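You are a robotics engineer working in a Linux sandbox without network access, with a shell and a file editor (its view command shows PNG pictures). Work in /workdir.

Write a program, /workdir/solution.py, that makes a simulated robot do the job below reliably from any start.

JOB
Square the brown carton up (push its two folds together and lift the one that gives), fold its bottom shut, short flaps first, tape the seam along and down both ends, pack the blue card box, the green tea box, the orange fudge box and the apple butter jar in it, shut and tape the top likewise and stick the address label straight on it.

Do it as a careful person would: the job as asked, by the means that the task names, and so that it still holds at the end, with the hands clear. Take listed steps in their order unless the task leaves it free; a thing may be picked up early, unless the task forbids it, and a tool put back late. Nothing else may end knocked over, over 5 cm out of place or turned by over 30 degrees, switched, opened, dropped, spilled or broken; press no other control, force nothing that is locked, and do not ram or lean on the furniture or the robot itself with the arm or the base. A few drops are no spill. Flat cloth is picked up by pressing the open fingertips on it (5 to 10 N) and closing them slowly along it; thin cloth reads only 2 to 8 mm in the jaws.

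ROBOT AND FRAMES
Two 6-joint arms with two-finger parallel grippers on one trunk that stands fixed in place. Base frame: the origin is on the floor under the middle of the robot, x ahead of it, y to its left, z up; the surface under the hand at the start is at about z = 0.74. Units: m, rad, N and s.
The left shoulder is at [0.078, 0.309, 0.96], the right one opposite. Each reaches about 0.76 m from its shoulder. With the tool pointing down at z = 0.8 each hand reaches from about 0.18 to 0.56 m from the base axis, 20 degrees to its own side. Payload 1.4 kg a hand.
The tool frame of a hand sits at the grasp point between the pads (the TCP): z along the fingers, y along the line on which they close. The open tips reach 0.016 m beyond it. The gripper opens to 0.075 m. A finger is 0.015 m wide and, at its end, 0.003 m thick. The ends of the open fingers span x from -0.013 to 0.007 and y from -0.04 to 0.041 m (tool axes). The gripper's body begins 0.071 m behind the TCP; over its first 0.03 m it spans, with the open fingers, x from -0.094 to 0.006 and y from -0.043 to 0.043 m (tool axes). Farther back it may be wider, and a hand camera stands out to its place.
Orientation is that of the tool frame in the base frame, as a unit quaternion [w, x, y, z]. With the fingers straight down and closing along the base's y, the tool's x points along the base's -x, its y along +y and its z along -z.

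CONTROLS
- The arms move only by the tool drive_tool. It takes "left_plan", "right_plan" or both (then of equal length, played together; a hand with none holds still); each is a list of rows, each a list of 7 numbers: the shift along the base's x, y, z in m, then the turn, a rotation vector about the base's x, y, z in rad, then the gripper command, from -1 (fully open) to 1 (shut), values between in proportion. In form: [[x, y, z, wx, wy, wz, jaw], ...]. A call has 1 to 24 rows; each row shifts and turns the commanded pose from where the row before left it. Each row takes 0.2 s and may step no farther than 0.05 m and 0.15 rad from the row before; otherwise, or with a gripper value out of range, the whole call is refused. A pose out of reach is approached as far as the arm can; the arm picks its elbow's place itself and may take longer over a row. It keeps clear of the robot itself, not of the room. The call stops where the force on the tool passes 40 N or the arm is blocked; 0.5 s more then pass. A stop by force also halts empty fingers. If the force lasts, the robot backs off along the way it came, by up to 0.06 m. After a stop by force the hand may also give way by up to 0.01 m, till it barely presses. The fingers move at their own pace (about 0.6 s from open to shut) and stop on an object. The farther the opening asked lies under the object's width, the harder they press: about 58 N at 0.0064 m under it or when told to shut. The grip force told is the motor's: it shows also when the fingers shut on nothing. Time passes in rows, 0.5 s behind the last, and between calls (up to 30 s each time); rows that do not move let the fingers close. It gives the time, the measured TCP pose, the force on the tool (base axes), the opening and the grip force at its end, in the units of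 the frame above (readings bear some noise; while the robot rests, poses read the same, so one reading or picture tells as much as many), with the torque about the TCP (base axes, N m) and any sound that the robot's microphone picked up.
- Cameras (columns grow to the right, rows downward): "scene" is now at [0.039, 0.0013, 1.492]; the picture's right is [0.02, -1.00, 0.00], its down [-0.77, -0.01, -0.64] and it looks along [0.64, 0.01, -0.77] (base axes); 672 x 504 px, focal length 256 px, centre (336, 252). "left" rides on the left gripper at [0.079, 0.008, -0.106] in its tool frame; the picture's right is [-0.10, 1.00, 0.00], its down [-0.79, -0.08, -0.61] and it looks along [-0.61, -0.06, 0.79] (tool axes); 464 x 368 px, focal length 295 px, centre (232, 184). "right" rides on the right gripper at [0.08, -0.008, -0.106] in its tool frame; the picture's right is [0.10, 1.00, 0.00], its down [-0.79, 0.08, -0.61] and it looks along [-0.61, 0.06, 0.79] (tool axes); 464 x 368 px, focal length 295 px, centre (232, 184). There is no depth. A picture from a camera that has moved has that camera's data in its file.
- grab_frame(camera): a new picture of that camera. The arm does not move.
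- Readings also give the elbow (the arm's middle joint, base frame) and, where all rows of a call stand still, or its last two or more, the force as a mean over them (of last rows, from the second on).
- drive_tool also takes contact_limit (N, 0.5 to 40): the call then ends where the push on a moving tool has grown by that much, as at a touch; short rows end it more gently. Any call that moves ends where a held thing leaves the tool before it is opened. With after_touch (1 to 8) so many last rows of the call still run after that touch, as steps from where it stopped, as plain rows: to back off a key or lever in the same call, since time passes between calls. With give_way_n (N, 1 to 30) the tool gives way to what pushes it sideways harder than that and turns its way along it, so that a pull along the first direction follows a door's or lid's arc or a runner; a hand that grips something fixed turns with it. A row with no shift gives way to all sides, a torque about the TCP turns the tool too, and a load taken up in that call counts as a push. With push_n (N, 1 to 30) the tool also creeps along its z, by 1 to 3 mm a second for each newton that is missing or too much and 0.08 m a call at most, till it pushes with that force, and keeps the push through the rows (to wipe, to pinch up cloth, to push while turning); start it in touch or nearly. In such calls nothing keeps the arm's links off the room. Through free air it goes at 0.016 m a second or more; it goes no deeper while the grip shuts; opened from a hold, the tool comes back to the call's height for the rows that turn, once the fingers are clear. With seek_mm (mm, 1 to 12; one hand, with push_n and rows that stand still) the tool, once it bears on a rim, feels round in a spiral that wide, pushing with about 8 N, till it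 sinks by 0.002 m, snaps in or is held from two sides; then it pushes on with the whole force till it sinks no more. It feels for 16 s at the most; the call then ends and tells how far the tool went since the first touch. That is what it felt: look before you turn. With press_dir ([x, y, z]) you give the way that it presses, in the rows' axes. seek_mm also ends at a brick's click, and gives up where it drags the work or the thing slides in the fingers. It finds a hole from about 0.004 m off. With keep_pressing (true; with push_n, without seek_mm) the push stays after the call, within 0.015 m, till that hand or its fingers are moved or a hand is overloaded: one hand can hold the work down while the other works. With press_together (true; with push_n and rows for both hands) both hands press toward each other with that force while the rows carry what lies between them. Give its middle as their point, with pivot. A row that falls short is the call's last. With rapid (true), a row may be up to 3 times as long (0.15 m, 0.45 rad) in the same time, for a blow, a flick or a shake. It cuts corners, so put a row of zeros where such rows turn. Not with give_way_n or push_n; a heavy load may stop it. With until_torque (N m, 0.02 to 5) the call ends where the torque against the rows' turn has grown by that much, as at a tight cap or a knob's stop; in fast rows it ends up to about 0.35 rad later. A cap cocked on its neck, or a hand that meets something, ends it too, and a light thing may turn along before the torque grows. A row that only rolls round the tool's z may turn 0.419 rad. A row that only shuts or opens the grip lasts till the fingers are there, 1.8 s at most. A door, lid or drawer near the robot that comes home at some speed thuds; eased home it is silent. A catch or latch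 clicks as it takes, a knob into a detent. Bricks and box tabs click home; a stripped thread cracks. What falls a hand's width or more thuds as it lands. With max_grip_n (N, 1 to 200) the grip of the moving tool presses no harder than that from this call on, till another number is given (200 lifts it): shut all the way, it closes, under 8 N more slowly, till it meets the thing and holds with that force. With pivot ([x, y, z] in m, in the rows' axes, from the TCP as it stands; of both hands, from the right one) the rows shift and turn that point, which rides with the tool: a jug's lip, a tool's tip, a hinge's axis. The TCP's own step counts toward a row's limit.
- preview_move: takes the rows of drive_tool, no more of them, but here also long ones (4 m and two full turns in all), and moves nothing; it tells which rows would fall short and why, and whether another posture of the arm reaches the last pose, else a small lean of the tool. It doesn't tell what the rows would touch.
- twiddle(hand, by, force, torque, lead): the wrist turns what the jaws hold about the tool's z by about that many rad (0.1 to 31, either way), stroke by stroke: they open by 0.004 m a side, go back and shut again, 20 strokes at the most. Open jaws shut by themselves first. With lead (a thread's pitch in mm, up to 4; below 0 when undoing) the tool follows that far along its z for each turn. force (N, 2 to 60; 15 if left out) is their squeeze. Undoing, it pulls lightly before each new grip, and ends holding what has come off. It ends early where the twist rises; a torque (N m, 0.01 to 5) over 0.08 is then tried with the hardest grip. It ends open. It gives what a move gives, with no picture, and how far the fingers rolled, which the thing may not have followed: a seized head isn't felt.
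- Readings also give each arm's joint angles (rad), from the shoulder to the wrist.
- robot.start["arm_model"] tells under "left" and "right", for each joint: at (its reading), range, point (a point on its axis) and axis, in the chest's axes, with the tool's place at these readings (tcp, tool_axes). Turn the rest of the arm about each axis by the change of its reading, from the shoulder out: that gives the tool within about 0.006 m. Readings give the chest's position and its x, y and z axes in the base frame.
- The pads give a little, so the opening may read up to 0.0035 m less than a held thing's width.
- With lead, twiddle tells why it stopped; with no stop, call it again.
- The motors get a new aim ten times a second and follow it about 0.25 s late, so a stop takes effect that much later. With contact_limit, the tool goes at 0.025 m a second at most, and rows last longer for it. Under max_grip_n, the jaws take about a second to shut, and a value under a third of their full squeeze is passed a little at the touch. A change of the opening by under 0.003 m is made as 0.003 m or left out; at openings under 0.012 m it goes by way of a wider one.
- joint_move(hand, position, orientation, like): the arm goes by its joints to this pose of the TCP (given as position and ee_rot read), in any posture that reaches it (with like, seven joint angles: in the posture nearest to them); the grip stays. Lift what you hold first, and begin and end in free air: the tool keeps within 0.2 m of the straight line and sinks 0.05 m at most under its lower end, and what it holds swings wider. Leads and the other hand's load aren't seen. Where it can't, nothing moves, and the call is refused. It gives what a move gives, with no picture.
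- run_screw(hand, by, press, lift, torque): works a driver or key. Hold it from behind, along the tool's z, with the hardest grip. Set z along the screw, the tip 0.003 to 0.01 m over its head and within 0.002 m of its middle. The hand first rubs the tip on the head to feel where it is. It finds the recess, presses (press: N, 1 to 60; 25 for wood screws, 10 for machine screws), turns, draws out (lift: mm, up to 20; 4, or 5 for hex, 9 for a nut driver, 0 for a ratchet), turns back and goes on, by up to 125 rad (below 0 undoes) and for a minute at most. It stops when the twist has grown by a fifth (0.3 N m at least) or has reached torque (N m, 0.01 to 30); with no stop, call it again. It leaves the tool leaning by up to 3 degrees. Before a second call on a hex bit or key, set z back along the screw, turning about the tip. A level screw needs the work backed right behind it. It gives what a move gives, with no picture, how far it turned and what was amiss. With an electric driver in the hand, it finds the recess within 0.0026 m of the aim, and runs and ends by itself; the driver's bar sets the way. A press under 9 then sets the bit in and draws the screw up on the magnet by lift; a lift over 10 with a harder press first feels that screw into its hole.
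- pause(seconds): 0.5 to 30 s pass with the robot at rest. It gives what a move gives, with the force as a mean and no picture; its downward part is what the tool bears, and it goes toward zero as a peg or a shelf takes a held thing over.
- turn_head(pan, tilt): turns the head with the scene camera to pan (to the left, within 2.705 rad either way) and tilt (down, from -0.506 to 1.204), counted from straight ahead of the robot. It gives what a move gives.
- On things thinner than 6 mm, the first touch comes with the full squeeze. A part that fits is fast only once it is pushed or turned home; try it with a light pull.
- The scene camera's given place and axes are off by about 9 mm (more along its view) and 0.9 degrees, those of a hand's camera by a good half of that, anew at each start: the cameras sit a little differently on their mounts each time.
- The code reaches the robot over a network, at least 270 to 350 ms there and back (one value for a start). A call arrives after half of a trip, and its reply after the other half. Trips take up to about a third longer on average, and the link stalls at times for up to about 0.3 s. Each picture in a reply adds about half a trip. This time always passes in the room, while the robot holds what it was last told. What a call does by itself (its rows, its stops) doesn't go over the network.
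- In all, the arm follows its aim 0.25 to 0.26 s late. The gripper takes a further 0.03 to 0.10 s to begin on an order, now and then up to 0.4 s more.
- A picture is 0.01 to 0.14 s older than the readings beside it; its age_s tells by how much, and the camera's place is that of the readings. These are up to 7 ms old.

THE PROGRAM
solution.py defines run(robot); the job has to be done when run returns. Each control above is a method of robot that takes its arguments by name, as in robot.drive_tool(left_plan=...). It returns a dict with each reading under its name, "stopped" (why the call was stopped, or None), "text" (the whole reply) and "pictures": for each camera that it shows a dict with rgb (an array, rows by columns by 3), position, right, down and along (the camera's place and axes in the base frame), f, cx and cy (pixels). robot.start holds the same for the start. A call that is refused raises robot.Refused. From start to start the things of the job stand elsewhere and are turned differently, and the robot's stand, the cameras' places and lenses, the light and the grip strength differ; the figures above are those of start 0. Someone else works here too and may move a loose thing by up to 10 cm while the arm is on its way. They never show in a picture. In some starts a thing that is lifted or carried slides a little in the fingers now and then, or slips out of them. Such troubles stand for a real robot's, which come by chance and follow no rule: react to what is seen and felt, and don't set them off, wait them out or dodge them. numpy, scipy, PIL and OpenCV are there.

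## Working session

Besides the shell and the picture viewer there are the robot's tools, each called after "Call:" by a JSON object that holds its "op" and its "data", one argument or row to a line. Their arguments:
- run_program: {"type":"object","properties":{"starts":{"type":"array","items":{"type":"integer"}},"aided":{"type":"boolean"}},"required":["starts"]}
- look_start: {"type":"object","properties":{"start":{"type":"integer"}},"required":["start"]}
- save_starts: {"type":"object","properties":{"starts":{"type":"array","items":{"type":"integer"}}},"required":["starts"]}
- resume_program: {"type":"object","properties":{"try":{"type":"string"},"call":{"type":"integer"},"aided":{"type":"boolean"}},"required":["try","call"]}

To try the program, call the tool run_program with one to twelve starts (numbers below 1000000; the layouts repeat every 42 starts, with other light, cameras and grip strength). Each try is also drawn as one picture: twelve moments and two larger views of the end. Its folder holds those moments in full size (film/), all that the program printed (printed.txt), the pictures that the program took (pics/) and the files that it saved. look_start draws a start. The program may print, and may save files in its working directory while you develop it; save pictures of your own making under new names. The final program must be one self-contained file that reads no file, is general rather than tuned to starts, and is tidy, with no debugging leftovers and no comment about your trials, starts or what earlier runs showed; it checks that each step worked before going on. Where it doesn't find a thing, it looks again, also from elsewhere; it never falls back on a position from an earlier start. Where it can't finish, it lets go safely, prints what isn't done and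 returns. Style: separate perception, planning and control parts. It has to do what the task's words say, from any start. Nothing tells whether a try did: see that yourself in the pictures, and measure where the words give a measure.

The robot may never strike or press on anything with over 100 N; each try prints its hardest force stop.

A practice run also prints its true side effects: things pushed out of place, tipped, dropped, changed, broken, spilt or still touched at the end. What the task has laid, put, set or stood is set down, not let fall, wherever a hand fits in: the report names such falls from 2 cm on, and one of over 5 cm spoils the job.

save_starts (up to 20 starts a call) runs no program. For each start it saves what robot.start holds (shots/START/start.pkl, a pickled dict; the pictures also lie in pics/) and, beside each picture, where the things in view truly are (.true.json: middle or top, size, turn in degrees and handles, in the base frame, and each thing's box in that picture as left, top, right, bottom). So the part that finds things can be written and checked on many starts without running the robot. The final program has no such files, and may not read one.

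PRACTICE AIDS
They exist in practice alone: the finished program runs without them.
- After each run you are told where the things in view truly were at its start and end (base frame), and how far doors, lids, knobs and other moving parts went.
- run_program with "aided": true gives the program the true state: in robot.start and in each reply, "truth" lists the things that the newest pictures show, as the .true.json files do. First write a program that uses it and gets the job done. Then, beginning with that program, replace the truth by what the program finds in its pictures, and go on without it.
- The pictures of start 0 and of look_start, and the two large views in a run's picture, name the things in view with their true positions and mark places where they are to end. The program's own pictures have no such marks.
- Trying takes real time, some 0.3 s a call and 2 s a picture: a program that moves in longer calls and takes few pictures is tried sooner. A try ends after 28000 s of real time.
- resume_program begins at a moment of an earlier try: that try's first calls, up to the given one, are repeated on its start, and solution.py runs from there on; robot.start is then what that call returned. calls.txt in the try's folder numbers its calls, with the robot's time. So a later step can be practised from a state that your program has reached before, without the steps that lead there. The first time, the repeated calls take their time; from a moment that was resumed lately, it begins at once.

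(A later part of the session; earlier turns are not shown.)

Call:
{"op": "run_program", "data": {
  "starts": [113,114,115,116,117,118,119,120,121,122,123,174],
  "aided": true
}}

```text
start 113: the program ran to its end; ended at 1739 s after 882 calls; force stops 0; side effects: none; picture: runs/113_start113/film.png
truly, at the start (base frame, m): brown carton middle [0.287, -0.114, 0.742], turned -84.0 degrees; blue card box middle [0.266, 0.077, 0.75], turned 166.0 degrees; brown carton inside top [0.243, -0.119, 0.823], turned -84.0 degrees; green tea box middle [0.322, 0.191, 0.759], turned 52.0 degrees; orange fudge box middle [0.441, 0.203, 0.755], turned 70.0 degrees; apple butter jar middle [0.395, 0.066, 0.764], turned -46.0 degrees; address label middle [0.557, 0.141, 0.815], turned -62.0 degrees; brown carton left wall middle [0.284, -0.084, 0.748], turned to 2.0 degrees (shut 90.0, open 0.0); brown carton left top flap middle [0.371, -0.075, 0.748], turned to 0.0 degrees (shut 90.0, open 0.0); brown carton front top flap middle [0.378, -0.104, 0.742], turned to 0.0 degrees (shut 90.0, open 0.0); brown carton left bottom flap middle [0.197, -0.093, 0.748], turned to 0.0 degrees (shut 90.0, open 0.0); brown carton front bottom flap middle [0.197, -0.124, 0.742], turned to 0.0 degrees (shut 90.0, open 0.0); brown carton back wall middle [0.304, -0.273, 0.751], turned to 178.0 degrees (shut 90.0, open 0.0); brown carton back top flap middle [0.395, -0.263, 0.751], turned to 0.0 degrees (shut 90.0, open 0.0); brown carton back bottom flap middle [0.213, -0.283, 0.751], turned to 0.0 degrees (shut 90.0, open 0.0); label feeder middle [0.58, 0.153, 0.777], turned -62.0 degrees
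truly, at the end (base frame, m): apple butter jar middle [0.495, -0.102, 0.791], turned 100.0 degrees; address label middle [0.441, -0.139, 0.845], turned -144.0 degrees; red tape gun middle [0.361, -0.473, 0.769], turned 12.0 degrees
truly, parts that move: brown carton left wall turns from 90 (shut) to 0 (open) degrees: 2 at the start, 2 to 135 on the way, 88.6 at the end; brown carton left top flap turns from 90 (shut) to 0 (open) degrees: 0 at the start, -1.5 to 106.7 on the way, 89.9 at the end; brown carton front top flap turns from 90 (shut) to 0 (open) degrees: 0 at the start, -2.1 to 90.3 on the way, 90.2 at the end; brown carton left bottom flap turns from 90 (shut) to 0 (open) degrees: 0 at the start, 0 to 113.7 on the way, 89.7 at the end; brown carton front bottom flap turns from 90 (shut) to 0 (open) degrees: 0 at the start, 0 to 91.1 on the way, 90 at the end; brown carton back wall turns from 90 (shut) to 0 (open) degrees: 178 at the start, 45 to 178 on the way, 91.4 at the end; brown carton back top flap turns from 90 (shut) to 0 (open) degrees: 0 at the start, -1.5 to 90.6 on the way, 90.2 at the end; brown carton back bottom flap turns from 90 (shut) to 0 (open) degrees: 0 at the start, -2.3 to 90.3 on the way, 90 at the end
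@882 The carton is packed, taped and labelled.

start 114: the program ran to its end; ended at 1844 s after 894 calls; force stops 0; side effects: none; picture: runs/113_start114/film.png
truly, at the start (base frame, m): brown carton middle [0.37, -0.07, 0.742], turned -90.0 degrees; blue card box middle [0.256, 0.131, 0.75], turned 38.0 degrees; brown carton inside top [0.325, -0.07, 0.823], turned -90.0 degrees; green tea box middle [0.275, 0.235, 0.759], turned -4.0 degrees; orange fudge box middle [0.357, 0.11, 0.755], turned 105.0 degrees; apple butter jar middle [0.349, 0.323, 0.764], turned 160.0 degrees; address label middle [0.515, 0.19, 0.815], turned -90.0 degrees; brown carton left bottom flap middle [0.283, -0.04, 0.748], turned to 0.0 degrees (shut 90.0, open 0.0); brown carton front bottom flap middle [0.279, -0.07, 0.742], turned to 0.0 degrees (shut 90.0, open 0.0); label feeder middle [0.541, 0.19, 0.777], turned -90.0 degrees; brown carton left wall middle [0.37, -0.04, 0.748], turned to 2.0 degrees (shut 90.0, open 0.0); brown carton back bottom flap middle [0.279, -0.23, 0.751], turned to 0.0 degrees (shut 90.0, open 0.0); brown carton back wall middle [0.37, -0.23, 0.751], turned to 178.0 degrees (shut 90.0, open 0.0); brown carton left top flap middle [0.457, -0.04, 0.748], turned to 0.0 degrees (shut 90.0, open 0.0); brown carton front top flap middle [0.461, -0.07, 0.742], turned to 0.0 degrees (shut 90.0, open 0.0); brown carton back top flap middle [0.461, -0.23, 0.751], turned to 0.0 degrees (shut 90.0, open 0.0)
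truly, at the end (base frame, m): apple butter jar middle [0.493, -0.085, 0.791], turned -21.0 degrees; address label middle [0.434, -0.119, 0.845], turned -142.0 degrees; red tape gun middle [0.38, -0.485, 0.769], turned 10.0 degrees
truly, parts that move: brown carton left bottom flap turns from 90 (shut) to 0 (open) degrees: 0 at the start, 0 to 114.9 on the way, 89.8 at the end; brown carton front bottom flap turns from 90 (shut) to 0 (open) degrees: 0 at the start, -0.7 to 90.7 on the way, 90.1 at the end; brown carton left wall turns from 90 (shut) to 0 (open) degrees: 2 at the start, 2 to 135 on the way, 90.1 at the end; brown carton back bottom flap turns from 90 (shut) to 0 (open) degrees: 0 at the start, -3.2 to 90.3 on the way, 90.1 at the end; brown carton back wall turns from 90 (shut) to 0 (open) degrees: 178 at the start, 45 to 178 on the way, 89.9 at the end; brown carton left top flap turns from 90 (shut) to 0 (open) degrees: 0 at the start, -1.6 to 106.7 on the way, 89.9 at the end; brown carton front top flap turns from 90 (shut) to 0 (open) degrees: 0 at the start, -3.7 to 90.3 on the way, 90.2 at the end; brown carton back top flap turns from 90 (shut) to 0 (open) degrees: 0 at the start, -1.5 to 91 on the way, 90.2 at the end
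@58 Trying to make room: the orange fudge box is not in the jaws as it should be.
@602 Trying to pack the apple butter jar: stopped in row 4 (right hand): the held thing left the tool; the commanded pose is now the measured one.
@894 The carton is packed, taped and labelled.

start 115: the program ran to its end; ended at 2181 s after 1055 calls; force stops 0; side effects: none; picture: runs/113_start115/film.png
truly, at the start (base frame, m): brown carton middle [0.384, -0.083, 0.742], turned -109.0 degrees; blue card box middle [0.245, 0.116, 0.75], turned -93.0 degrees; brown carton inside top [0.342, -0.068, 0.823], turned -109.0 degrees; green tea box middle [0.249, 0.26, 0.759], turned 87.0 degrees; orange fudge box middle [0.36, 0.219, 0.755], turned 34.0 degrees; apple butter jar middle [0.468, 0.109, 0.764], turned 90.0 degrees; address label middle [0.5, 0.246, 0.815], turned -110.0 degrees; label feeder middle [0.525, 0.237, 0.777], turned -110.0 degrees; brown carton left bottom flap middle [0.311, -0.026, 0.748], turned to 0.0 degrees (shut 90.0, open 0.0); brown carton front bottom flap middle [0.298, -0.053, 0.742], turned to 0.0 degrees (shut 90.0, open 0.0); brown carton left wall middle [0.394, -0.055, 0.748], turned to 2.0 degrees (shut 90.0, open 0.0); brown carton back bottom flap middle [0.245, -0.204, 0.751], turned to 0.0 degrees (shut 90.0, open 0.0); brown carton back wall middle [0.331, -0.234, 0.751], turned to 178.0 degrees (shut 90.0, open 0.0); brown carton left top flap middle [0.476, -0.083, 0.748], turned to 0.0 degrees (shut 90.0, open 0.0); brown carton front top flap middle [0.47, -0.113, 0.742], turned to 0.0 degrees (shut 90.0, open 0.0); brown carton back top flap middle [0.418, -0.264, 0.751], turned to 0.0 degrees (shut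 90.0, open 0.0)
truly, at the end (base frame, m): apple butter jar middle [0.49, -0.077, 0.791], turned 30.0 degrees; address label middle [0.439, -0.12, 0.845], turned -139.0 degrees
truly, parts that move: brown carton left bottom flap turns from 90 (shut) to 0 (open) degrees: 0 at the start, 0 to 112.5 on the way, 89.7 at the end; brown carton front bottom flap turns from 90 (shut) to 0 (open) degrees: 0 at the start, -0.2 to 90.5 on the way, 90 at the end; brown carton left wall turns from 90 (shut) to 0 (open) degrees: 2 at the start, 2 to 135 on the way, 88.9 at the end; brown carton back bottom flap turns from 90 (shut) to 0 (open) degrees: 0 at the start, -2.1 to 90.3 on the way, 90 at the end; brown carton back wall turns from 90 (shut) to 0 (open) degrees: 178 at the start, 45 to 178 on the way, 91.1 at the end; brown carton left top flap turns from 90 (shut) to 0 (open) degrees: 0 at the start, -2.7 to 106.8 on the way, 89.9 at the end; brown carton front top flap turns from 90 (shut) to 0 (open) degrees: 0 at the start, -2.1 to 90.3 on the way, 90.2 at the end; brown carton back top flap turns from 90 (shut) to 0 (open) degrees: 0 at the start, -1.5 to 90.6 on the way, 90.2 at the end
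@42 ["right hand out of reach, approached as far as the arm can: row 10 (row 10: the arm would meet the robot's body; short by 0.002 m and 0.087 rad)"]
@42 Trying to check the arms against the camera: the right arm fell short.
@218 Trying to square the carton: the fingertip does not find the lower flap.
@496 Trying to tape the bottom: the right hand met something.
@1055 The carton is packed, taped and labelled.

start 116: the program ran to its end; ended at 1802 s after 880 calls; force stops 0; side effects: none; picture: runs/113_start116/film.png
truly, at the start (base frame, m): brown carton middle [0.401, -0.181, 0.742], turned -66.0 degrees; blue card box middle [0.362, -0.006, 0.75], turned 18.0 degrees; brown carton inside top [0.361, -0.199, 0.823], turned -66.0 degrees; green tea box middle [0.409, 0.138, 0.759], turned 170.0 degrees; orange fudge box middle [0.543, 0.221, 0.755], turned -158.0 degrees; apple butter jar middle [0.588, 0.018, 0.764], turned 121.0 degrees; address label middle [0.69, 0.046, 0.815], turned -111.0 degrees; brown carton left bottom flap middle [0.309, -0.189, 0.748], turned to 0.0 degrees (shut 90.0, open 0.0); brown carton front bottom flap middle [0.318, -0.218, 0.742], turned to 0.0 degrees (shut 90.0, open 0.0); brown carton left wall middle [0.389, -0.154, 0.748], turned to 2.0 degrees (shut 90.0, open 0.0); brown carton left top flap middle [0.469, -0.119, 0.748], turned to 0.0 degrees (shut 90.0, open 0.0); brown carton front top flap middle [0.485, -0.145, 0.742], turned to 0.0 degrees (shut 90.0, open 0.0); brown carton back bottom flap middle [0.382, -0.365, 0.751], turned to 0.0 degrees (shut 90.0, open 0.0); brown carton back wall middle [0.466, -0.328, 0.751], turned to 178.0 degrees (shut 90.0, open 0.0); brown carton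 back top flap middle [0.549, -0.291, 0.751], turned to 0.0 degrees (shut 90.0, open 0.0); label feeder middle [0.714, 0.037, 0.777], turned -111.0 degrees
truly, at the end (base frame, m): brown carton middle [0.529, -0.071, 0.792], turned -53.0 degrees; apple butter jar middle [0.489, -0.086, 0.791], turned -84.0 degrees; address label middle [0.434, -0.129, 0.845], turned -141.0 degrees
truly, parts that move: brown carton left bottom flap turns from 90 (shut) to 0 (open) degrees: 0 at the start, 0 to 113.2 on the way, 89.7 at the end; brown carton front bottom flap turns from 90 (shut) to 0 (open) degrees: 0 at the start, -1.3 to 91.1 on the way, 90 at the end; brown carton left wall turns from 90 (shut) to 0 (open) degrees: 2 at the start, 2 to 135 on the way, 88.7 at the end; brown carton left top flap turns from 90 (shut) to 0 (open) degrees: 0 at the start, -2.3 to 106.7 on the way, 89.9 at the end; brown carton front top flap turns from 90 (shut) to 0 (open) degrees: 0 at the start, -2.1 to 90.3 on the way, 90.2 at the end; brown carton back bottom flap turns from 90 (shut) to 0 (open) degrees: 0 at the start, -2.6 to 90.3 on the way, 90 at the end; brown carton back wall turns from 90 (shut) to 0 (open) degrees: 178 at the start, 45 to 178 on the way, 91.3 at the end; brown carton back top flap turns from 90 (shut) to 0 (open) degrees: 0 at the start, -1.5 to 90.5 on the way, 90.2 at the end
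@880 The carton is packed, taped and labelled.

start 117: the program ran to its end; ended at 2077 s after 1028 calls; force stops 0; side effects: none; picture: runs/113_start117/film.png
truly, at the start (base frame, m): brown carton middle [0.354, -0.166, 0.742], turned -87.0 degrees; blue card box middle [0.306, 0.072, 0.75], turned -5.0 degrees; brown carton inside top [0.31, -0.169, 0.823], turned -87.0 degrees; green tea box middle [0.337, 0.203, 0.759], turned 34.0 degrees; orange fudge box middle [0.543, -0.01, 0.755], turned -173.0 degrees; apple butter jar middle [0.41, 0.017, 0.764], turned -83.0 degrees; address label middle [0.471, 0.181, 0.815], turned -62.0 degrees; brown carton left wall middle [0.352, -0.136, 0.748], turned to 2.0 degrees (shut 90.0, open 0.0); brown carton left bottom flap middle [0.265, -0.142, 0.748], turned to 0.0 degrees (shut 90.0, open 0.0); brown carton front bottom flap middle [0.263, -0.172, 0.742], turned to 0.0 degrees (shut 90.0, open 0.0); brown carton back wall middle [0.364, -0.326, 0.751], turned to 178.0 degrees (shut 90.0, open 0.0); brown carton left top flap middle [0.44, -0.131, 0.748], turned to 0.0 degrees (shut 90.0, open 0.0); brown carton front top flap middle [0.445, -0.161, 0.742], turned to 0.0 degrees (shut 90.0, open 0.0); brown carton back bottom flap middle [0.273, -0.331, 0.751], turned to 0.0 degrees (shut 90.0, open 0.0); brown carton back top flap middle [0.455, -0.32, 0.751], turned to 0.0 degrees (shut 90.0, open 0.0); label feeder middle [0.494, 0.193, 0.777], turned -62.0 degrees
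truly, at the end (base frame, m): apple butter jar middle [0.491, -0.099, 0.791], turned 23.0 degrees; address label middle [0.439, -0.136, 0.845], turned -142.0 degrees
truly, parts that move: brown carton left wall turns from 90 (shut) to 0 (open) degrees: 2 at the start, 2 to 135 on the way, 88.5 at the end; brown carton left bottom flap turns from 90 (shut) to 0 (open) degrees: 0 at the start, 0 to 112.9 on the way, 89.7 at the end; brown carton front bottom flap turns from 90 (shut) to 0 (open) degrees: 0 at the start, -0.1 to 91.1 on the way, 90 at the end; brown carton back wall turns from 90 (shut) to 0 (open) degrees: 178 at the start, 45 to 178 on the way, 91.5 at the end; brown carton left top flap turns from 90 (shut) to 0 (open) degrees: 0 at the start, -2.3 to 106.7 on the way, 89.9 at the end; brown carton front top flap turns from 90 (shut) to 0 (open) degrees: 0 at the start, -2.1 to 90.3 on the way, 90.2 at the end; brown carton back bottom flap turns from 90 (shut) to 0 (open) degrees: 0 at the start, -2 to 90.3 on the way, 90 at the end; brown carton back top flap turns from 90 (shut) to 0 (open) degrees: 0 at the start, -1.5 to 90.6 on the way, 90.2 at the end
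@31 ["right hand out of reach, approached as far as the arm can: row 12 (row 12: the arm would meet the robot's body; short by 0.004 m and 0.052 rad)"]
@31 Trying to check the arms against the camera: the right arm fell short.
@46 ["left hand out of reach, approached as far as the arm can: row 15 (row 15: the arm would meet the robot's body; short by 0.011 m and 0.017 rad)"]
@46 Trying to check the arms against the camera: the left arm fell short.
@57 ["left hand out of reach, approached as far as the arm can: row 6 (row 6: the arm would meet the robot's body; short by 0.009 m and 0.07 rad)"]
@57 Trying to check the arms against the camera: the left arm fell short.
@68 ["left hand out of reach, approached as far as the arm can: row 8 (row 8: the arm would meet the robot's body; short by 0.008 m and 0.07 rad)"]
@68 Trying to check the arms against the camera: the left arm fell short.
@76 ["left hand out of reach, approached as far as the arm can: row 1 (row 1: the arm would meet the robot's body; short by 0.012 m and 0.052 rad)"]
@76 Trying to check the arms against the camera: the left arm fell short.
@83 ["left hand out of reach, approached as far as the arm can: row 1 (row 1: the arm would meet the robot's body; short by 0.016 m and 0.07 rad)"]
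@83 Trying to check the arms against the camera: the left arm fell short.
@174 Trying to make room: moved.
@664 Trying to pack the orange fudge box: moved.
@1028 The carton is packed, taped and labelled.

start 118: the program ran to its end; ended at 1737 s after 864 calls; force stops 0; side effects: none; picture: runs/113_start118/film.png
truly, at the start (base frame, m): blue card box middle [0.315, 0.079, 0.75], turned -180.0 degrees; brown carton inside top [0.358, -0.131, 0.823], turned -74.0 degrees; green tea box middle [0.367, 0.178, 0.759], turned 150.0 degrees; orange fudge box middle [0.503, 0.196, 0.755], turned -178.0 degrees; apple butter jar middle [0.461, 0.069, 0.764], turned 171.0 degrees; address label middle [0.563, 0.088, 0.815], turned -97.0 degrees; brown carton left bottom flap middle [0.309, -0.114, 0.748], turned to 0.0 degrees (shut 90.0, open 0.0); brown carton front bottom flap middle [0.314, -0.144, 0.742], turned to 0.0 degrees (shut 90.0, open 0.0); brown carton left wall middle [0.393, -0.089, 0.748], turned to 2.0 degrees (shut 90.0, open 0.0); brown carton left top flap middle [0.476, -0.064, 0.748], turned to 0.0 degrees (shut 90.0, open 0.0); brown carton back bottom flap middle [0.359, -0.297, 0.751], turned to 0.0 degrees (shut 90.0, open 0.0); brown carton front top flap middle [0.489, -0.092, 0.742], turned to 0.0 degrees (shut 90.0, open 0.0); brown carton back wall middle [0.446, -0.271, 0.751], turned to 178.0 degrees (shut 90.0, open 0.0); brown carton back top flap middle [0.534, -0.245, 0.751], turned to 0.0 degrees (shut 90.0, open 0.0); label feeder middle [0.588, 0.085, 0.777], turned -97.0 degrees; red tape gun middle [0.405, -0.515, 0.769], turned 6.0 degrees
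truly, at the end (base frame, m): apple butter jar middle [0.495, -0.097, 0.791], turned 119.0 degrees; address label middle [0.442, -0.137, 0.845], turned -141.0 degrees
truly, parts that move: brown carton left bottom flap turns from 90 (shut) to 0 (open) degrees: 0 at the start, 0 to 114.4 on the way, 89.7 at the end; brown carton front bottom flap turns from 90 (shut) to 0 (open) degrees: 0 at the start, -1.1 to 91.1 on the way, 90 at the end; brown carton left wall turns from 90 (shut) to 0 (open) degrees: 2 at the start, 2 to 135 on the way, 89.3 at the end; brown carton left top flap turns from 90 (shut) to 0 (open) degrees: 0 at the start, -1.6 to 106.6 on the way, 89.9 at the end; brown carton back bottom flap turns from 90 (shut) to 0 (open) degrees: 0 at the start, -2.7 to 90.3 on the way, 90 at the end; brown carton front top flap turns from 90 (shut) to 0 (open) degrees: 0 at the start, -2 to 90.3 on the way, 90.2 at the end; brown carton back wall turns from 90 (shut) to 0 (open) degrees: 178 at the start, 45 to 178 on the way, 90.7 at the end; brown carton back top flap turns from 90 (shut) to 0 (open) degrees: 0 at the start, -1.5 to 90.8 on the way, 90.2 at the end
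@864 The carton is packed, taped and labelled.

start 119: the program ran to its end; ended at 1812 s after 899 calls; force stops 0; side effects: none; picture: runs/113_start119/film.png
truly, at the start (base frame, m): brown carton middle [0.37, -0.07, 0.742], turned -90.0 degrees; blue card box middle [0.268, 0.15, 0.75], turned 66.0 degrees; brown carton inside top [0.325, -0.07, 0.823], turned -90.0 degrees; green tea box middle [0.238, 0.272, 0.759], turned -148.0 degrees; orange fudge box middle [0.371, 0.321, 0.755], turned -33.0 degrees; apple butter jar middle [0.44, 0.076, 0.764], turned -91.0 degrees; address label middle [0.515, 0.19, 0.815], turned -90.0 degrees; brown carton left wall middle [0.37, -0.04, 0.748], turned to 2.0 degrees (shut 90.0, open 0.0); brown carton left bottom flap middle [0.283, -0.04, 0.748], turned to 0.0 degrees (shut 90.0, open 0.0); brown carton front bottom flap middle [0.279, -0.07, 0.742], turned to 0.0 degrees (shut 90.0, open 0.0); brown carton left top flap middle [0.457, -0.04, 0.748], turned to 0.0 degrees (shut 90.0, open 0.0); brown carton front top flap middle [0.461, -0.07, 0.742], turned to 0.0 degrees (shut 90.0, open 0.0); brown carton back wall middle [0.37, -0.23, 0.751], turned to 178.0 degrees (shut 90.0, open 0.0); brown carton back bottom flap middle [0.279, -0.23, 0.751], turned to 0.0 degrees (shut 90.0, open 0.0); brown carton back top flap middle [0.461, -0.23, 0.751], turned to 0.0 degrees (shut 90.0, open 0.0); label feeder middle [0.541, 0.19, 0.777], turned -90.0 degrees
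truly, at the end (base frame, m): brown carton middle [0.53, -0.057, 0.792], turned -49.0 degrees; apple butter jar middle [0.494, -0.083, 0.791], turned 59.0 degrees; address label middle [0.439, -0.118, 0.845], turned -139.0 degrees; red tape gun middle [0.385, -0.486, 0.769], turned 9.0 degrees
truly, parts that move: brown carton left wall turns from 90 (shut) to 0 (open) degrees: 2 at the start, 2 to 135 on the way, 90.1 at the end; brown carton left bottom flap turns from 90 (shut) to 0 (open) degrees: 0 at the start, 0 to 112.8 on the way, 89.7 at the end; brown carton front bottom flap turns from 90 (shut) to 0 (open) degrees: 0 at the start, -0.1 to 90.7 on the way, 90 at the end; brown carton left top flap turns from 90 (shut) to 0 (open) degrees: 0 at the start, -2 to 106.9 on the way, 89.9 at the end; brown carton front top flap turns from 90 (shut) to 0 (open) degrees: 0 at the start, -2 to 90.3 on the way, 90.2 at the end; brown carton back wall turns from 90 (shut) to 0 (open) degrees: 178 at the start, 45 to 178 on the way, 89.9 at the end; brown carton back bottom flap turns from 90 (shut) to 0 (open) degrees: 0 at the start, -2 to 90.3 on the way, 90 at the end; brown carton back top flap turns from 90 (shut) to 0 (open) degrees: 0 at the start, -1.5 to 90.9 on the way, 90.2 at the end
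@899 The carton is packed, taped and labelled.

start 120: the program ran to its end; ended at 1729 s after 876 calls; force stops 0; side effects: none; picture: runs/113_start120/film.png
truly, at the start (base frame, m): brown carton middle [0.315, -0.186, 0.742], turned -72.0 degrees; blue card box middle [0.393, -0.004, 0.75], turned -173.0 degrees; brown carton inside top [0.273, -0.2, 0.823], turned -72.0 degrees; green tea box middle [0.301, 0.277, 0.759], turned 173.0 degrees; orange fudge box middle [0.407, 0.176, 0.755], turned 103.0 degrees; apple butter jar middle [0.403, 0.087, 0.764], turned 162.0 degrees; address label middle [0.525, 0.151, 0.815], turned -112.0 degrees; brown carton left wall middle [0.306, -0.158, 0.748], turned to 2.0 degrees (shut 90.0, open 0.0); brown carton left bottom flap middle [0.223, -0.185, 0.748], turned to 0.0 degrees (shut 90.0, open 0.0); brown carton front bottom flap middle [0.228, -0.215, 0.742], turned to 0.0 degrees (shut 90.0, open 0.0); brown carton left top flap middle [0.389, -0.131, 0.748], turned to 0.0 degrees (shut 90.0, open 0.0); brown carton front top flap middle [0.402, -0.158, 0.742], turned to 0.0 degrees (shut 90.0, open 0.0); brown carton back wall middle [0.364, -0.339, 0.751], turned to 178.0 degrees (shut 90.0, open 0.0); label feeder middle [0.549, 0.141, 0.777], turned -112.0 degrees; brown carton back bottom flap middle [0.277, -0.367, 0.751], turned to 0.0 degrees (shut 90.0, open 0.0); brown carton back top flap middle [0.451, -0.311, 0.751], turned to 0.0 degrees (shut 90.0, open 0.0)
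truly, at the end (base frame, m): apple butter jar middle [0.463, -0.087, 0.791], turned -97.0 degrees; address label middle [0.451, -0.078, 0.845], turned -143.0 degrees; red tape gun middle [0.417, -0.562, 0.769], turned 28.0 degrees
truly, parts that move: brown carton left wall turns from 90 (shut) to 0 (open) degrees: 2 at the start, 2 to 135 on the way, 90.4 at the end; brown carton left bottom flap turns from 90 (shut) to 0 (open) degrees: 0 at the start, 0 to 113.4 on the way, 89.7 at the end; brown carton front bottom flap turns from 90 (shut) to 0 (open) degrees: 0 at the start, -0.1 to 90.6 on the way, 90 at the end; brown carton left top flap turns from 90 (shut) to 0 (open) degrees: 0 at the start, -1.7 to 106.7 on the way, 89.9 at the end; brown carton front top flap turns from 90 (shut) to 0 (open) degrees: 0 at the start, -2.1 to 90.3 on the way, 90.2 at the end; brown carton back wall turns from 90 (shut) to 0 (open) degrees: 178 at the start, 45 to 178 on the way, 89.6 at the end; brown carton back bottom flap turns from 90 (shut) to 0 (open) degrees: 0 at the start, -2.6 to 90.3 on the way, 90 at the end; brown carton back top flap turns from 90 (shut) to 0 (open) degrees: 0 at the start, -1.4 to 91 on the way, 90.2 at the end
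@539 Trying to pack the orange fudge box: moved.
@876 The carton is packed, taped and labelled.

start 121: the program ran to its end; ended at 1877 s after 917 calls; force stops 0; side effects: none; picture: runs/113_start121/film.png
truly, at the start (base frame, m): blue card box middle [0.328, 0.029, 0.75], turned -52.0 degrees; brown carton inside top [0.312, -0.229, 0.823], turned -70.0 degrees; green tea box middle [0.39, 0.223, 0.759], turned -176.0 degrees; orange fudge box middle [0.429, 0.137, 0.755], turned 164.0 degrees; apple butter jar middle [0.448, 0.015, 0.764], turned 122.0 degrees; address label middle [0.533, 0.162, 0.815], turned -96.0 degrees; brown carton left wall middle [0.343, -0.185, 0.748], turned to 2.0 degrees (shut 90.0, open 0.0); brown carton left bottom flap middle [0.261, -0.215, 0.748], turned to 0.0 degrees (shut 90.0, open 0.0); brown carton front bottom flap middle [0.268, -0.244, 0.742], turned to 0.0 degrees (shut 90.0, open 0.0); brown carton left top flap middle [0.425, -0.155, 0.748], turned to 0.0 degrees (shut 90.0, open 0.0); brown carton front top flap middle [0.439, -0.182, 0.742], turned to 0.0 degrees (shut 90.0, open 0.0); brown carton back wall middle [0.408, -0.364, 0.751], turned to 178.0 degrees (shut 90.0, open 0.0); brown carton back bottom flap middle [0.322, -0.395, 0.751], turned to 0.0 degrees (shut 90.0, open 0.0); brown carton back top flap middle [0.494, -0.332, 0.751], turned to 0.0 degrees (shut 90.0, open 0.0); leaflet middle [0.723, -0.323, 0.873], turned -93.0 degrees; label feeder middle [0.559, 0.16, 0.777], turned -96.0 degrees
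truly, at the end (base frame, m): apple butter jar middle [0.497, -0.085, 0.791], turned -108.0 degrees; address label middle [0.442, -0.12, 0.845], turned -141.0 degrees; red tape gun middle [0.414, -0.61, 0.769], turned 21.0 degrees
truly, parts that move: brown carton left wall turns from 90 (shut) to 0 (open) degrees: 2 at the start, 2 to 135 on the way, 88.4 at the end; brown carton left bottom flap turns from 90 (shut) to 0 (open) degrees: 0 at the start, 0 to 113.9 on the way, 89.7 at the end; brown carton front bottom flap turns from 90 (shut) to 0 (open) degrees: 0 at the start, -1.6 to 91.1 on the way, 90 at the end; brown carton left top flap turns from 90 (shut) to 0 (open) degrees: 0 at the start, -1.5 to 106.6 on the way, 89.9 at the end; brown carton front top flap turns from 90 (shut) to 0 (open) degrees: 0 at the start, -2.2 to 90.2 on the way, 90.2 at the end; brown carton back wall turns from 90 (shut) to 0 (open) degrees: 178 at the start, 45 to 178 on the way, 91.6 at the end; brown carton back bottom flap turns from 90 (shut) to 0 (open) degrees: 0 at the start, -2 to 90.3 on the way, 90 at the end; brown carton back top flap turns from 90 (shut) to 0 (open) degrees: 0 at the start, -1.6 to 90.5 on the way, 90.2 at the end
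@494 Trying to pack the green tea box: stopped in row 8 (left hand): the held thing left the tool; the commanded pose is now the measured one.
@503 Trying to pack the green tea box: moved.
@579 Trying to pack the orange fudge box: stopped in row 4 (right hand): the held thing left the tool; the commanded pose is now the measured one.
@917 The carton is packed, taped and labelled.

start 122: the program ran to its end; ended at 1722 s after 847 calls; force stops 0; side effects: none; picture: runs/113_start122/film.png
truly, at the start (base frame, m): blue card box middle [0.368, 0.051, 0.75], turned -157.0 degrees; brown carton inside top [0.457, -0.141, 0.823], turned -103.0 degrees; green tea box middle [0.469, 0.179, 0.759], turned -91.0 degrees; orange fudge box middle [0.506, 0.055, 0.755], turned -4.0 degrees; apple butter jar middle [0.659, -0.012, 0.764], turned -146.0 degrees; address label middle [0.647, 0.106, 0.815], turned -66.0 degrees; brown carton front bottom flap middle [0.412, -0.13, 0.742], turned to 0.0 degrees (shut 90.0, open 0.0); brown carton left bottom flap middle [0.422, -0.102, 0.748], turned to 0.0 degrees (shut 90.0, open 0.0); brown carton back bottom flap middle [0.375, -0.286, 0.751], turned to 0.0 degrees (shut 90.0, open 0.0); brown carton left wall middle [0.507, -0.121, 0.748], turned to 2.0 degrees (shut 90.0, open 0.0); brown carton back wall middle [0.464, -0.307, 0.751], turned to 178.0 degrees (shut 90.0, open 0.0); brown carton left top flap middle [0.592, -0.141, 0.748], turned to 0.0 degrees (shut 90.0, open 0.0); brown carton front top flap middle [0.589, -0.171, 0.742], turned to 0.0 degrees (shut 90.0, open 0.0); brown carton back top flap middle [0.553, -0.327, 0.751], turned to 0.0 degrees (shut 90.0, open 0.0)
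truly, at the end (base frame, m): brown carton middle [0.514, -0.074, 0.792], turned -49.0 degrees; orange fudge box middle [0.417, -0.138, 0.799], turned 131.0 degrees; apple butter jar middle [0.478, -0.097, 0.791], turned 52.0 degrees; address label middle [0.473, -0.101, 0.845], turned -140.0 degrees
truly, parts that move: brown carton front bottom flap turns from 90 (shut) to 0 (open) degrees: 0 at the start, -0.2 to 90.6 on the way, 90 at the end; brown carton left bottom flap turns from 90 (shut) to 0 (open) degrees: 0 at the start, 0 to 113.2 on the way, 89.7 at the end; brown carton back bottom flap turns from 90 (shut) to 0 (open) degrees: 0 at the start, -2 to 90.3 on the way, 90 at the end; brown carton left wall turns from 90 (shut) to 0 (open) degrees: 2 at the start, 2 to 135 on the way, 89.7 at the end; brown carton back wall turns from 90 (shut) to 0 (open) degrees: 178 at the start, 45 to 178 on the way, 90.3 at the end; brown carton left top flap turns from 90 (shut) to 0 (open) degrees: 0 at the start, -2.4 to 106.8 on the way, 89.9 at the end; brown carton front top flap turns from 90 (shut) to 0 (open) degrees: 0 at the start, -2.1 to 90.3 on the way, 90.2 at the end; brown carton back top flap turns from 90 (shut) to 0 (open) degrees: 0 at the start, -1.5 to 90.8 on the way, 90.2 at the end
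@847 The carton is packed, taped and labelled.

start 123: the program ran to its end; ended at 1926 s after 971 calls; force stops 0; side effects: none; picture: runs/113_start123/film.png
truly, at the start (base frame, m): brown carton middle [0.42, -0.12, 0.742], turned -90.0 degrees; blue card box middle [0.431, 0.102, 0.75], turned -94.0 degrees; brown carton inside top [0.375, -0.12, 0.823], turned -90.0 degrees; green tea box middle [0.389, 0.196, 0.759], turned -10.0 degrees; orange fudge box middle [0.404, 0.286, 0.755], turned 135.0 degrees; apple butter jar middle [0.591, -0.025, 0.764], turned -81.0 degrees; address label middle [0.565, 0.14, 0.815], turned -90.0 degrees; brown carton left bottom flap middle [0.333, -0.09, 0.748], turned to 0.0 degrees (shut 90.0, open 0.0); brown carton front bottom flap middle [0.329, -0.12, 0.742], turned to 0.0 degrees (shut 90.0, open 0.0); brown carton left wall middle [0.42, -0.09, 0.748], turned to 2.0 degrees (shut 90.0, open 0.0); brown carton back bottom flap middle [0.329, -0.28, 0.751], turned to 0.0 degrees (shut 90.0, open 0.0); label feeder middle [0.591, 0.14, 0.777], turned -90.0 degrees; brown carton left top flap middle [0.507, -0.09, 0.748], turned to 0.0 degrees (shut 90.0, open 0.0); brown carton back wall middle [0.42, -0.28, 0.751], turned to 178.0 degrees (shut 90.0, open 0.0); brown carton front top flap middle [0.511, -0.12, 0.742], turned to 0.0 degrees (shut 90.0, open 0.0); brown carton back top flap middle [0.511, -0.28, 0.751], turned to 0.0 degrees (shut 90.0, open 0.0)
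truly, at the end (base frame, m): apple butter jar middle [0.497, -0.085, 0.791], turned 135.0 degrees; address label middle [0.438, -0.121, 0.845], turned -143.0 degrees
truly, parts that move: brown carton left bottom flap turns from 90 (shut) to 0 (open) degrees: 0 at the start, 0 to 115.5 on the way, 89.9 at the end; brown carton front bottom flap turns from 90 (shut) to 0 (open) degrees: 0 at the start, -0.1 to 91.1 on the way, 90.1 at the end; brown carton left wall turns from 90 (shut) to 0 (open) degrees: 2 at the start, 2 to 135 on the way, 89.4 at the end; brown carton back bottom flap turns from 90 (shut) to 0 (open) degrees: 0 at the start, -2.1 to 90.3 on the way, 90.1 at the end; brown carton left top flap turns from 90 (shut) to 0 (open) degrees: 0 at the start, -1.1 to 106.7 on the way, 89.9 at the end; brown carton back wall turns from 90 (shut) to 0 (open) degrees: 178 at the start, 45 to 178 on the way, 90.6 at the end; brown carton front top flap turns from 90 (shut) to 0 (open) degrees: 0 at the start, -2.5 to 90.3 on the way, 90.2 at the end; brown carton back top flap turns from 90 (shut) to 0 (open) degrees: 0 at the start, -1.5 to 90.8 on the way, 90.2 at the end
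@8 ["left hand out of reach, approached as far as the arm can: row 17 (row 17: the arm would meet the robot's body; short by 0.014 m and 0.07 rad)"]
@8 Trying to check the arms against the camera: the left arm fell short.
@11 ["left hand out of reach, approached as far as the arm can: row 1 (row 1: the arm would meet the robot's body; short by 0.015 m and 0.0 rad)"]
@11 Getting the left hand clear: the left arm fell short.
@261 Trying to fold the bottom shut: the right hand met something.
@669 Trying to pack the apple butter jar: stopped in row 4 (right hand): the held thing left the tool; the commanded pose is now the measured one.
@680 Trying to pack the apple butter jar: moved.
@971 The carton is packed, taped and labelled.

start 174: the program ran to its end; ended at 860 s after 464 calls; force stops 0; side effects: none; picture: runs/113_start174/film.png
truly, at the start (base frame, m): blue card box middle [0.307, -0.066, 0.75], turned 102.0 degrees; brown carton inside top [0.376, -0.261, 0.823], turned -98.0 degrees; green tea box middle [0.253, 0.177, 0.759], turned 96.0 degrees; orange fudge box middle [0.351, 0.217, 0.755], turned 136.0 degrees; apple butter jar middle [0.337, 0.037, 0.764], turned -178.0 degrees; address label middle [0.466, 0.014, 0.815], turned -90.0 degrees; brown carton left bottom flap middle [0.338, -0.226, 0.748], turned to 0.0 degrees (shut 90.0, open 0.0); brown carton front bottom flap middle [0.33, -0.255, 0.742], turned to 0.0 degrees (shut 90.0, open 0.0); brown carton left wall middle [0.424, -0.238, 0.748], turned to 2.0 degrees (shut 90.0, open 0.0); brown carton back bottom flap middle [0.308, -0.414, 0.751], turned to 0.0 degrees (shut 90.0, open 0.0); brown carton back wall middle [0.399, -0.426, 0.751], turned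 to 178.0 degrees (shut 90.0, open 0.0); brown carton left top flap middle [0.511, -0.249, 0.748], turned to 0.0 degrees (shut 90.0, open 0.0); brown carton front top flap middle [0.511, -0.28, 0.742], turned to 0.0 degrees (shut 90.0, open 0.0); brown carton back top flap middle [0.489, -0.438, 0.751], turned to 0.0 degrees (shut 90.0, open 0.0); label feeder middle [0.492, 0.014, 0.777], turned -90.0 degrees; leaflet middle [0.715, -0.264, 0.873], turned -100.0 degrees
truly, at the end (base frame, m): brown carton middle [0.449, -0.271, 0.742], turned -105.0 degrees; blue card box middle [0.468, 0.162, 0.75], turned 103.0 degrees; brown carton inside top [0.406, -0.26, 0.824], turned -105.0 degrees; green tea box middle [0.253, 0.177, 0.759], turned 96.0 degrees; orange fudge box middle [0.351, 0.217, 0.755], turned 136.0 degrees; apple butter jar middle [0.292, 0.04, 0.764], turned -177.0 degrees; address label middle [0.466, 0.014, 0.815], turned -90.0 degrees; brown carton right bottom flap middle [0.338, -0.351, 0.823], turned to 1.5 degrees (shut 90.0, open 0.0)
truly, parts that move: brown carton left bottom flap turns from 90 (shut) to 0 (open) degrees: 0 at the start, -0.1 to 0.5 on the way, 0.4 at the end; brown carton front bottom flap turns from 90 (shut) to 0 (open) degrees: 0 at the start, -0.2 to 3.5 on the way, -0 at the end; brown carton left wall turns from 90 (shut) to 0 (open) degrees: 2 at the start, 2 to 135 on the way, 93.6 at the end; brown carton back bottom flap turns from 90 (shut) to 0 (open) degrees: 0 at the start, 0 to 0.2 on the way, 0.2 at the end; brown carton back wall turns from 90 (shut) to 0 (open) degrees: 178 at the start, 45 to 178 on the way, 86.4 at the end; brown carton left top flap turns from 90 (shut) to 0 (open) degrees: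 0 at the start, 0 to 0 on the way, 0 at the end; brown carton front top flap turns from 90 (shut) to 0 (open) degrees: 0 at the start, 0 to 0.5 on the way, 0.1 at the end; brown carton back top flap turns from 90 (shut) to 0 (open) degrees: 0 at the start, 0 to 0.1 on the way, 0.1 at the end
@180 Trying to square the carton: the right hand met something.
@315 Trying to square the carton: the carton is not square.
@429 Trying to stand it bottom up: there is no room to move the thing.
@432 Trying to stand it bottom up: there is no room to move the thing.
@435 Trying to stand it bottom up: there is no room to move the thing.
@438 Trying to stand it bottom up: there is no room to move the thing.
@441 Trying to stand it bottom up: there is no room to move the thing.
@444 Trying to stand it bottom up: there is no room to move the thing.
@447 Trying to stand it bottom up: there is no room to move the thing.
@450 Trying to stand it bottom up: there is no room to move the thing.
@453 Trying to stand it bottom up: there is no room to move the thing.
@456 Trying to stand it bottom up: there is no room to move the thing.
@459 Trying to stand it bottom up: there is no room to move the thing.
@462 Trying to stand it bottom up: there is no room to move the thing.
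@464 Not done: stand it bottom up; lay the tape gun ready; fold the bottom shut; tape the bottom; lay it on its side; stand it upright; pack the blue card box; pack the green tea box; pack the orange fudge box; pack the apple butter jar; fold the top shut; tape the top; stick the label on; put the tape gun back.
```

```bash
cd /workdir && ls && wc -l src/*.py && ls runs | tail -15
```

```text
__pycache__
build.py
core.py
crop.py
cs.py
dv.py
e_cal.py
e_err.py
e_job.py
e_leaf.py
e_pack.py
e_prev.py
e_self.py
e_self2.py
e_self3.py
e_survey.py
e_tmp.py
ed.py
gunoff.py
hm.py
hov.pkl
lay.py
layouts.pkl
lib.py
m1.txt
mock.py
mont.py
near.py
old
p0.txt
p1.py
p1.txt
pics
pl0.txt
pl1.txt
pl2.txt
pl_a.txt
pl_b.txt
places_a.txt
runs
s1.py
s2.py
s3.py
s4.py
sc.py
shots
sights.pkl
solution.py
src
src_095
src_098
src_100
src_101
src_106
src_109
src_110
start0
t1.py
t_132.py
t_76.py
t_a.py
t_amb.py
t_arc.py
t_arm.py
t_arms.py
t_b.py
t_bias.py
t_bias2.py
t_bias3.py
t_bias4.py
t_bias5.py
t_c.py
t_cal.py
t_cal2.py
t_cal3.py
t_cal4.py
t_cal5.py
t_cal6.py
t_call.py
t_cam.py
t_conf.py
t_conf2.py
t_cov.py
t_crop.py
t_down.py
t_drift.py
t_err.py
t_fall.py
t_fit.py
t_fold.py
t_fold2.py
t_fold3.py
t_gap.py
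t_gap2.py
t_goods.py
t_gun.py
t_gun2.py
t_gunb.py
t_gunb2.py
t_held.py
t_hov.py
t_hov2.py
t_hov3.py
t_jar.py
t_l6.py
t_l6b.py
t_l6c.py
t_l6d.py
t_l6e.py
t_l6f.py
t_lab.py
t_lay.py
t_leaf.py
t_lee.py
t_load.py
t_map.py
t_map2.py
t_marg.py
t_marg2.py
t_meet.py
t_obj.py
t_pair.py
t_pass.py
t_per.py
t_pics.py
t_pin.py
t_places.py
t_pnp.py
t_press.py
t_rol2.py
t_roll.py
t_self.py
t_self2.py
t_self3.py
t_self4.py
t_short.py
t_slips.py
t_snd.py
t_snd2.py
t_sq.py
t_sqmap.py
t_stage.py
t_stow.py
t_surv2.py
t_survey.py
t_tape.py
t_taped.py
t_taped2.py
t_things.py
t_tip.py
t_tmp.py
t_tmp2.py
t_white.py
tmp_m.py
tp.py
tr.py
trc.py
v
vis.py
why.py
   159 src/10_geometry.py
   146 src/20_robot.py
   297 src/30_things.py
   440 src/40_perception.py
   244 src/50_planning.py
   510 src/60_scripts.py
   172 src/65_places.py
   234 src/70_control.py
   117 src/75_eye.py
   708 src/80_job.py
    70 src/hook.py
  3097 total
110_start132
111_start132
112_start132
113_start113
113_start114
113_start115
113_start116
113_start117
113_start118
113_start119
113_start120
113_start121
113_start122
113_start123
113_start174
```

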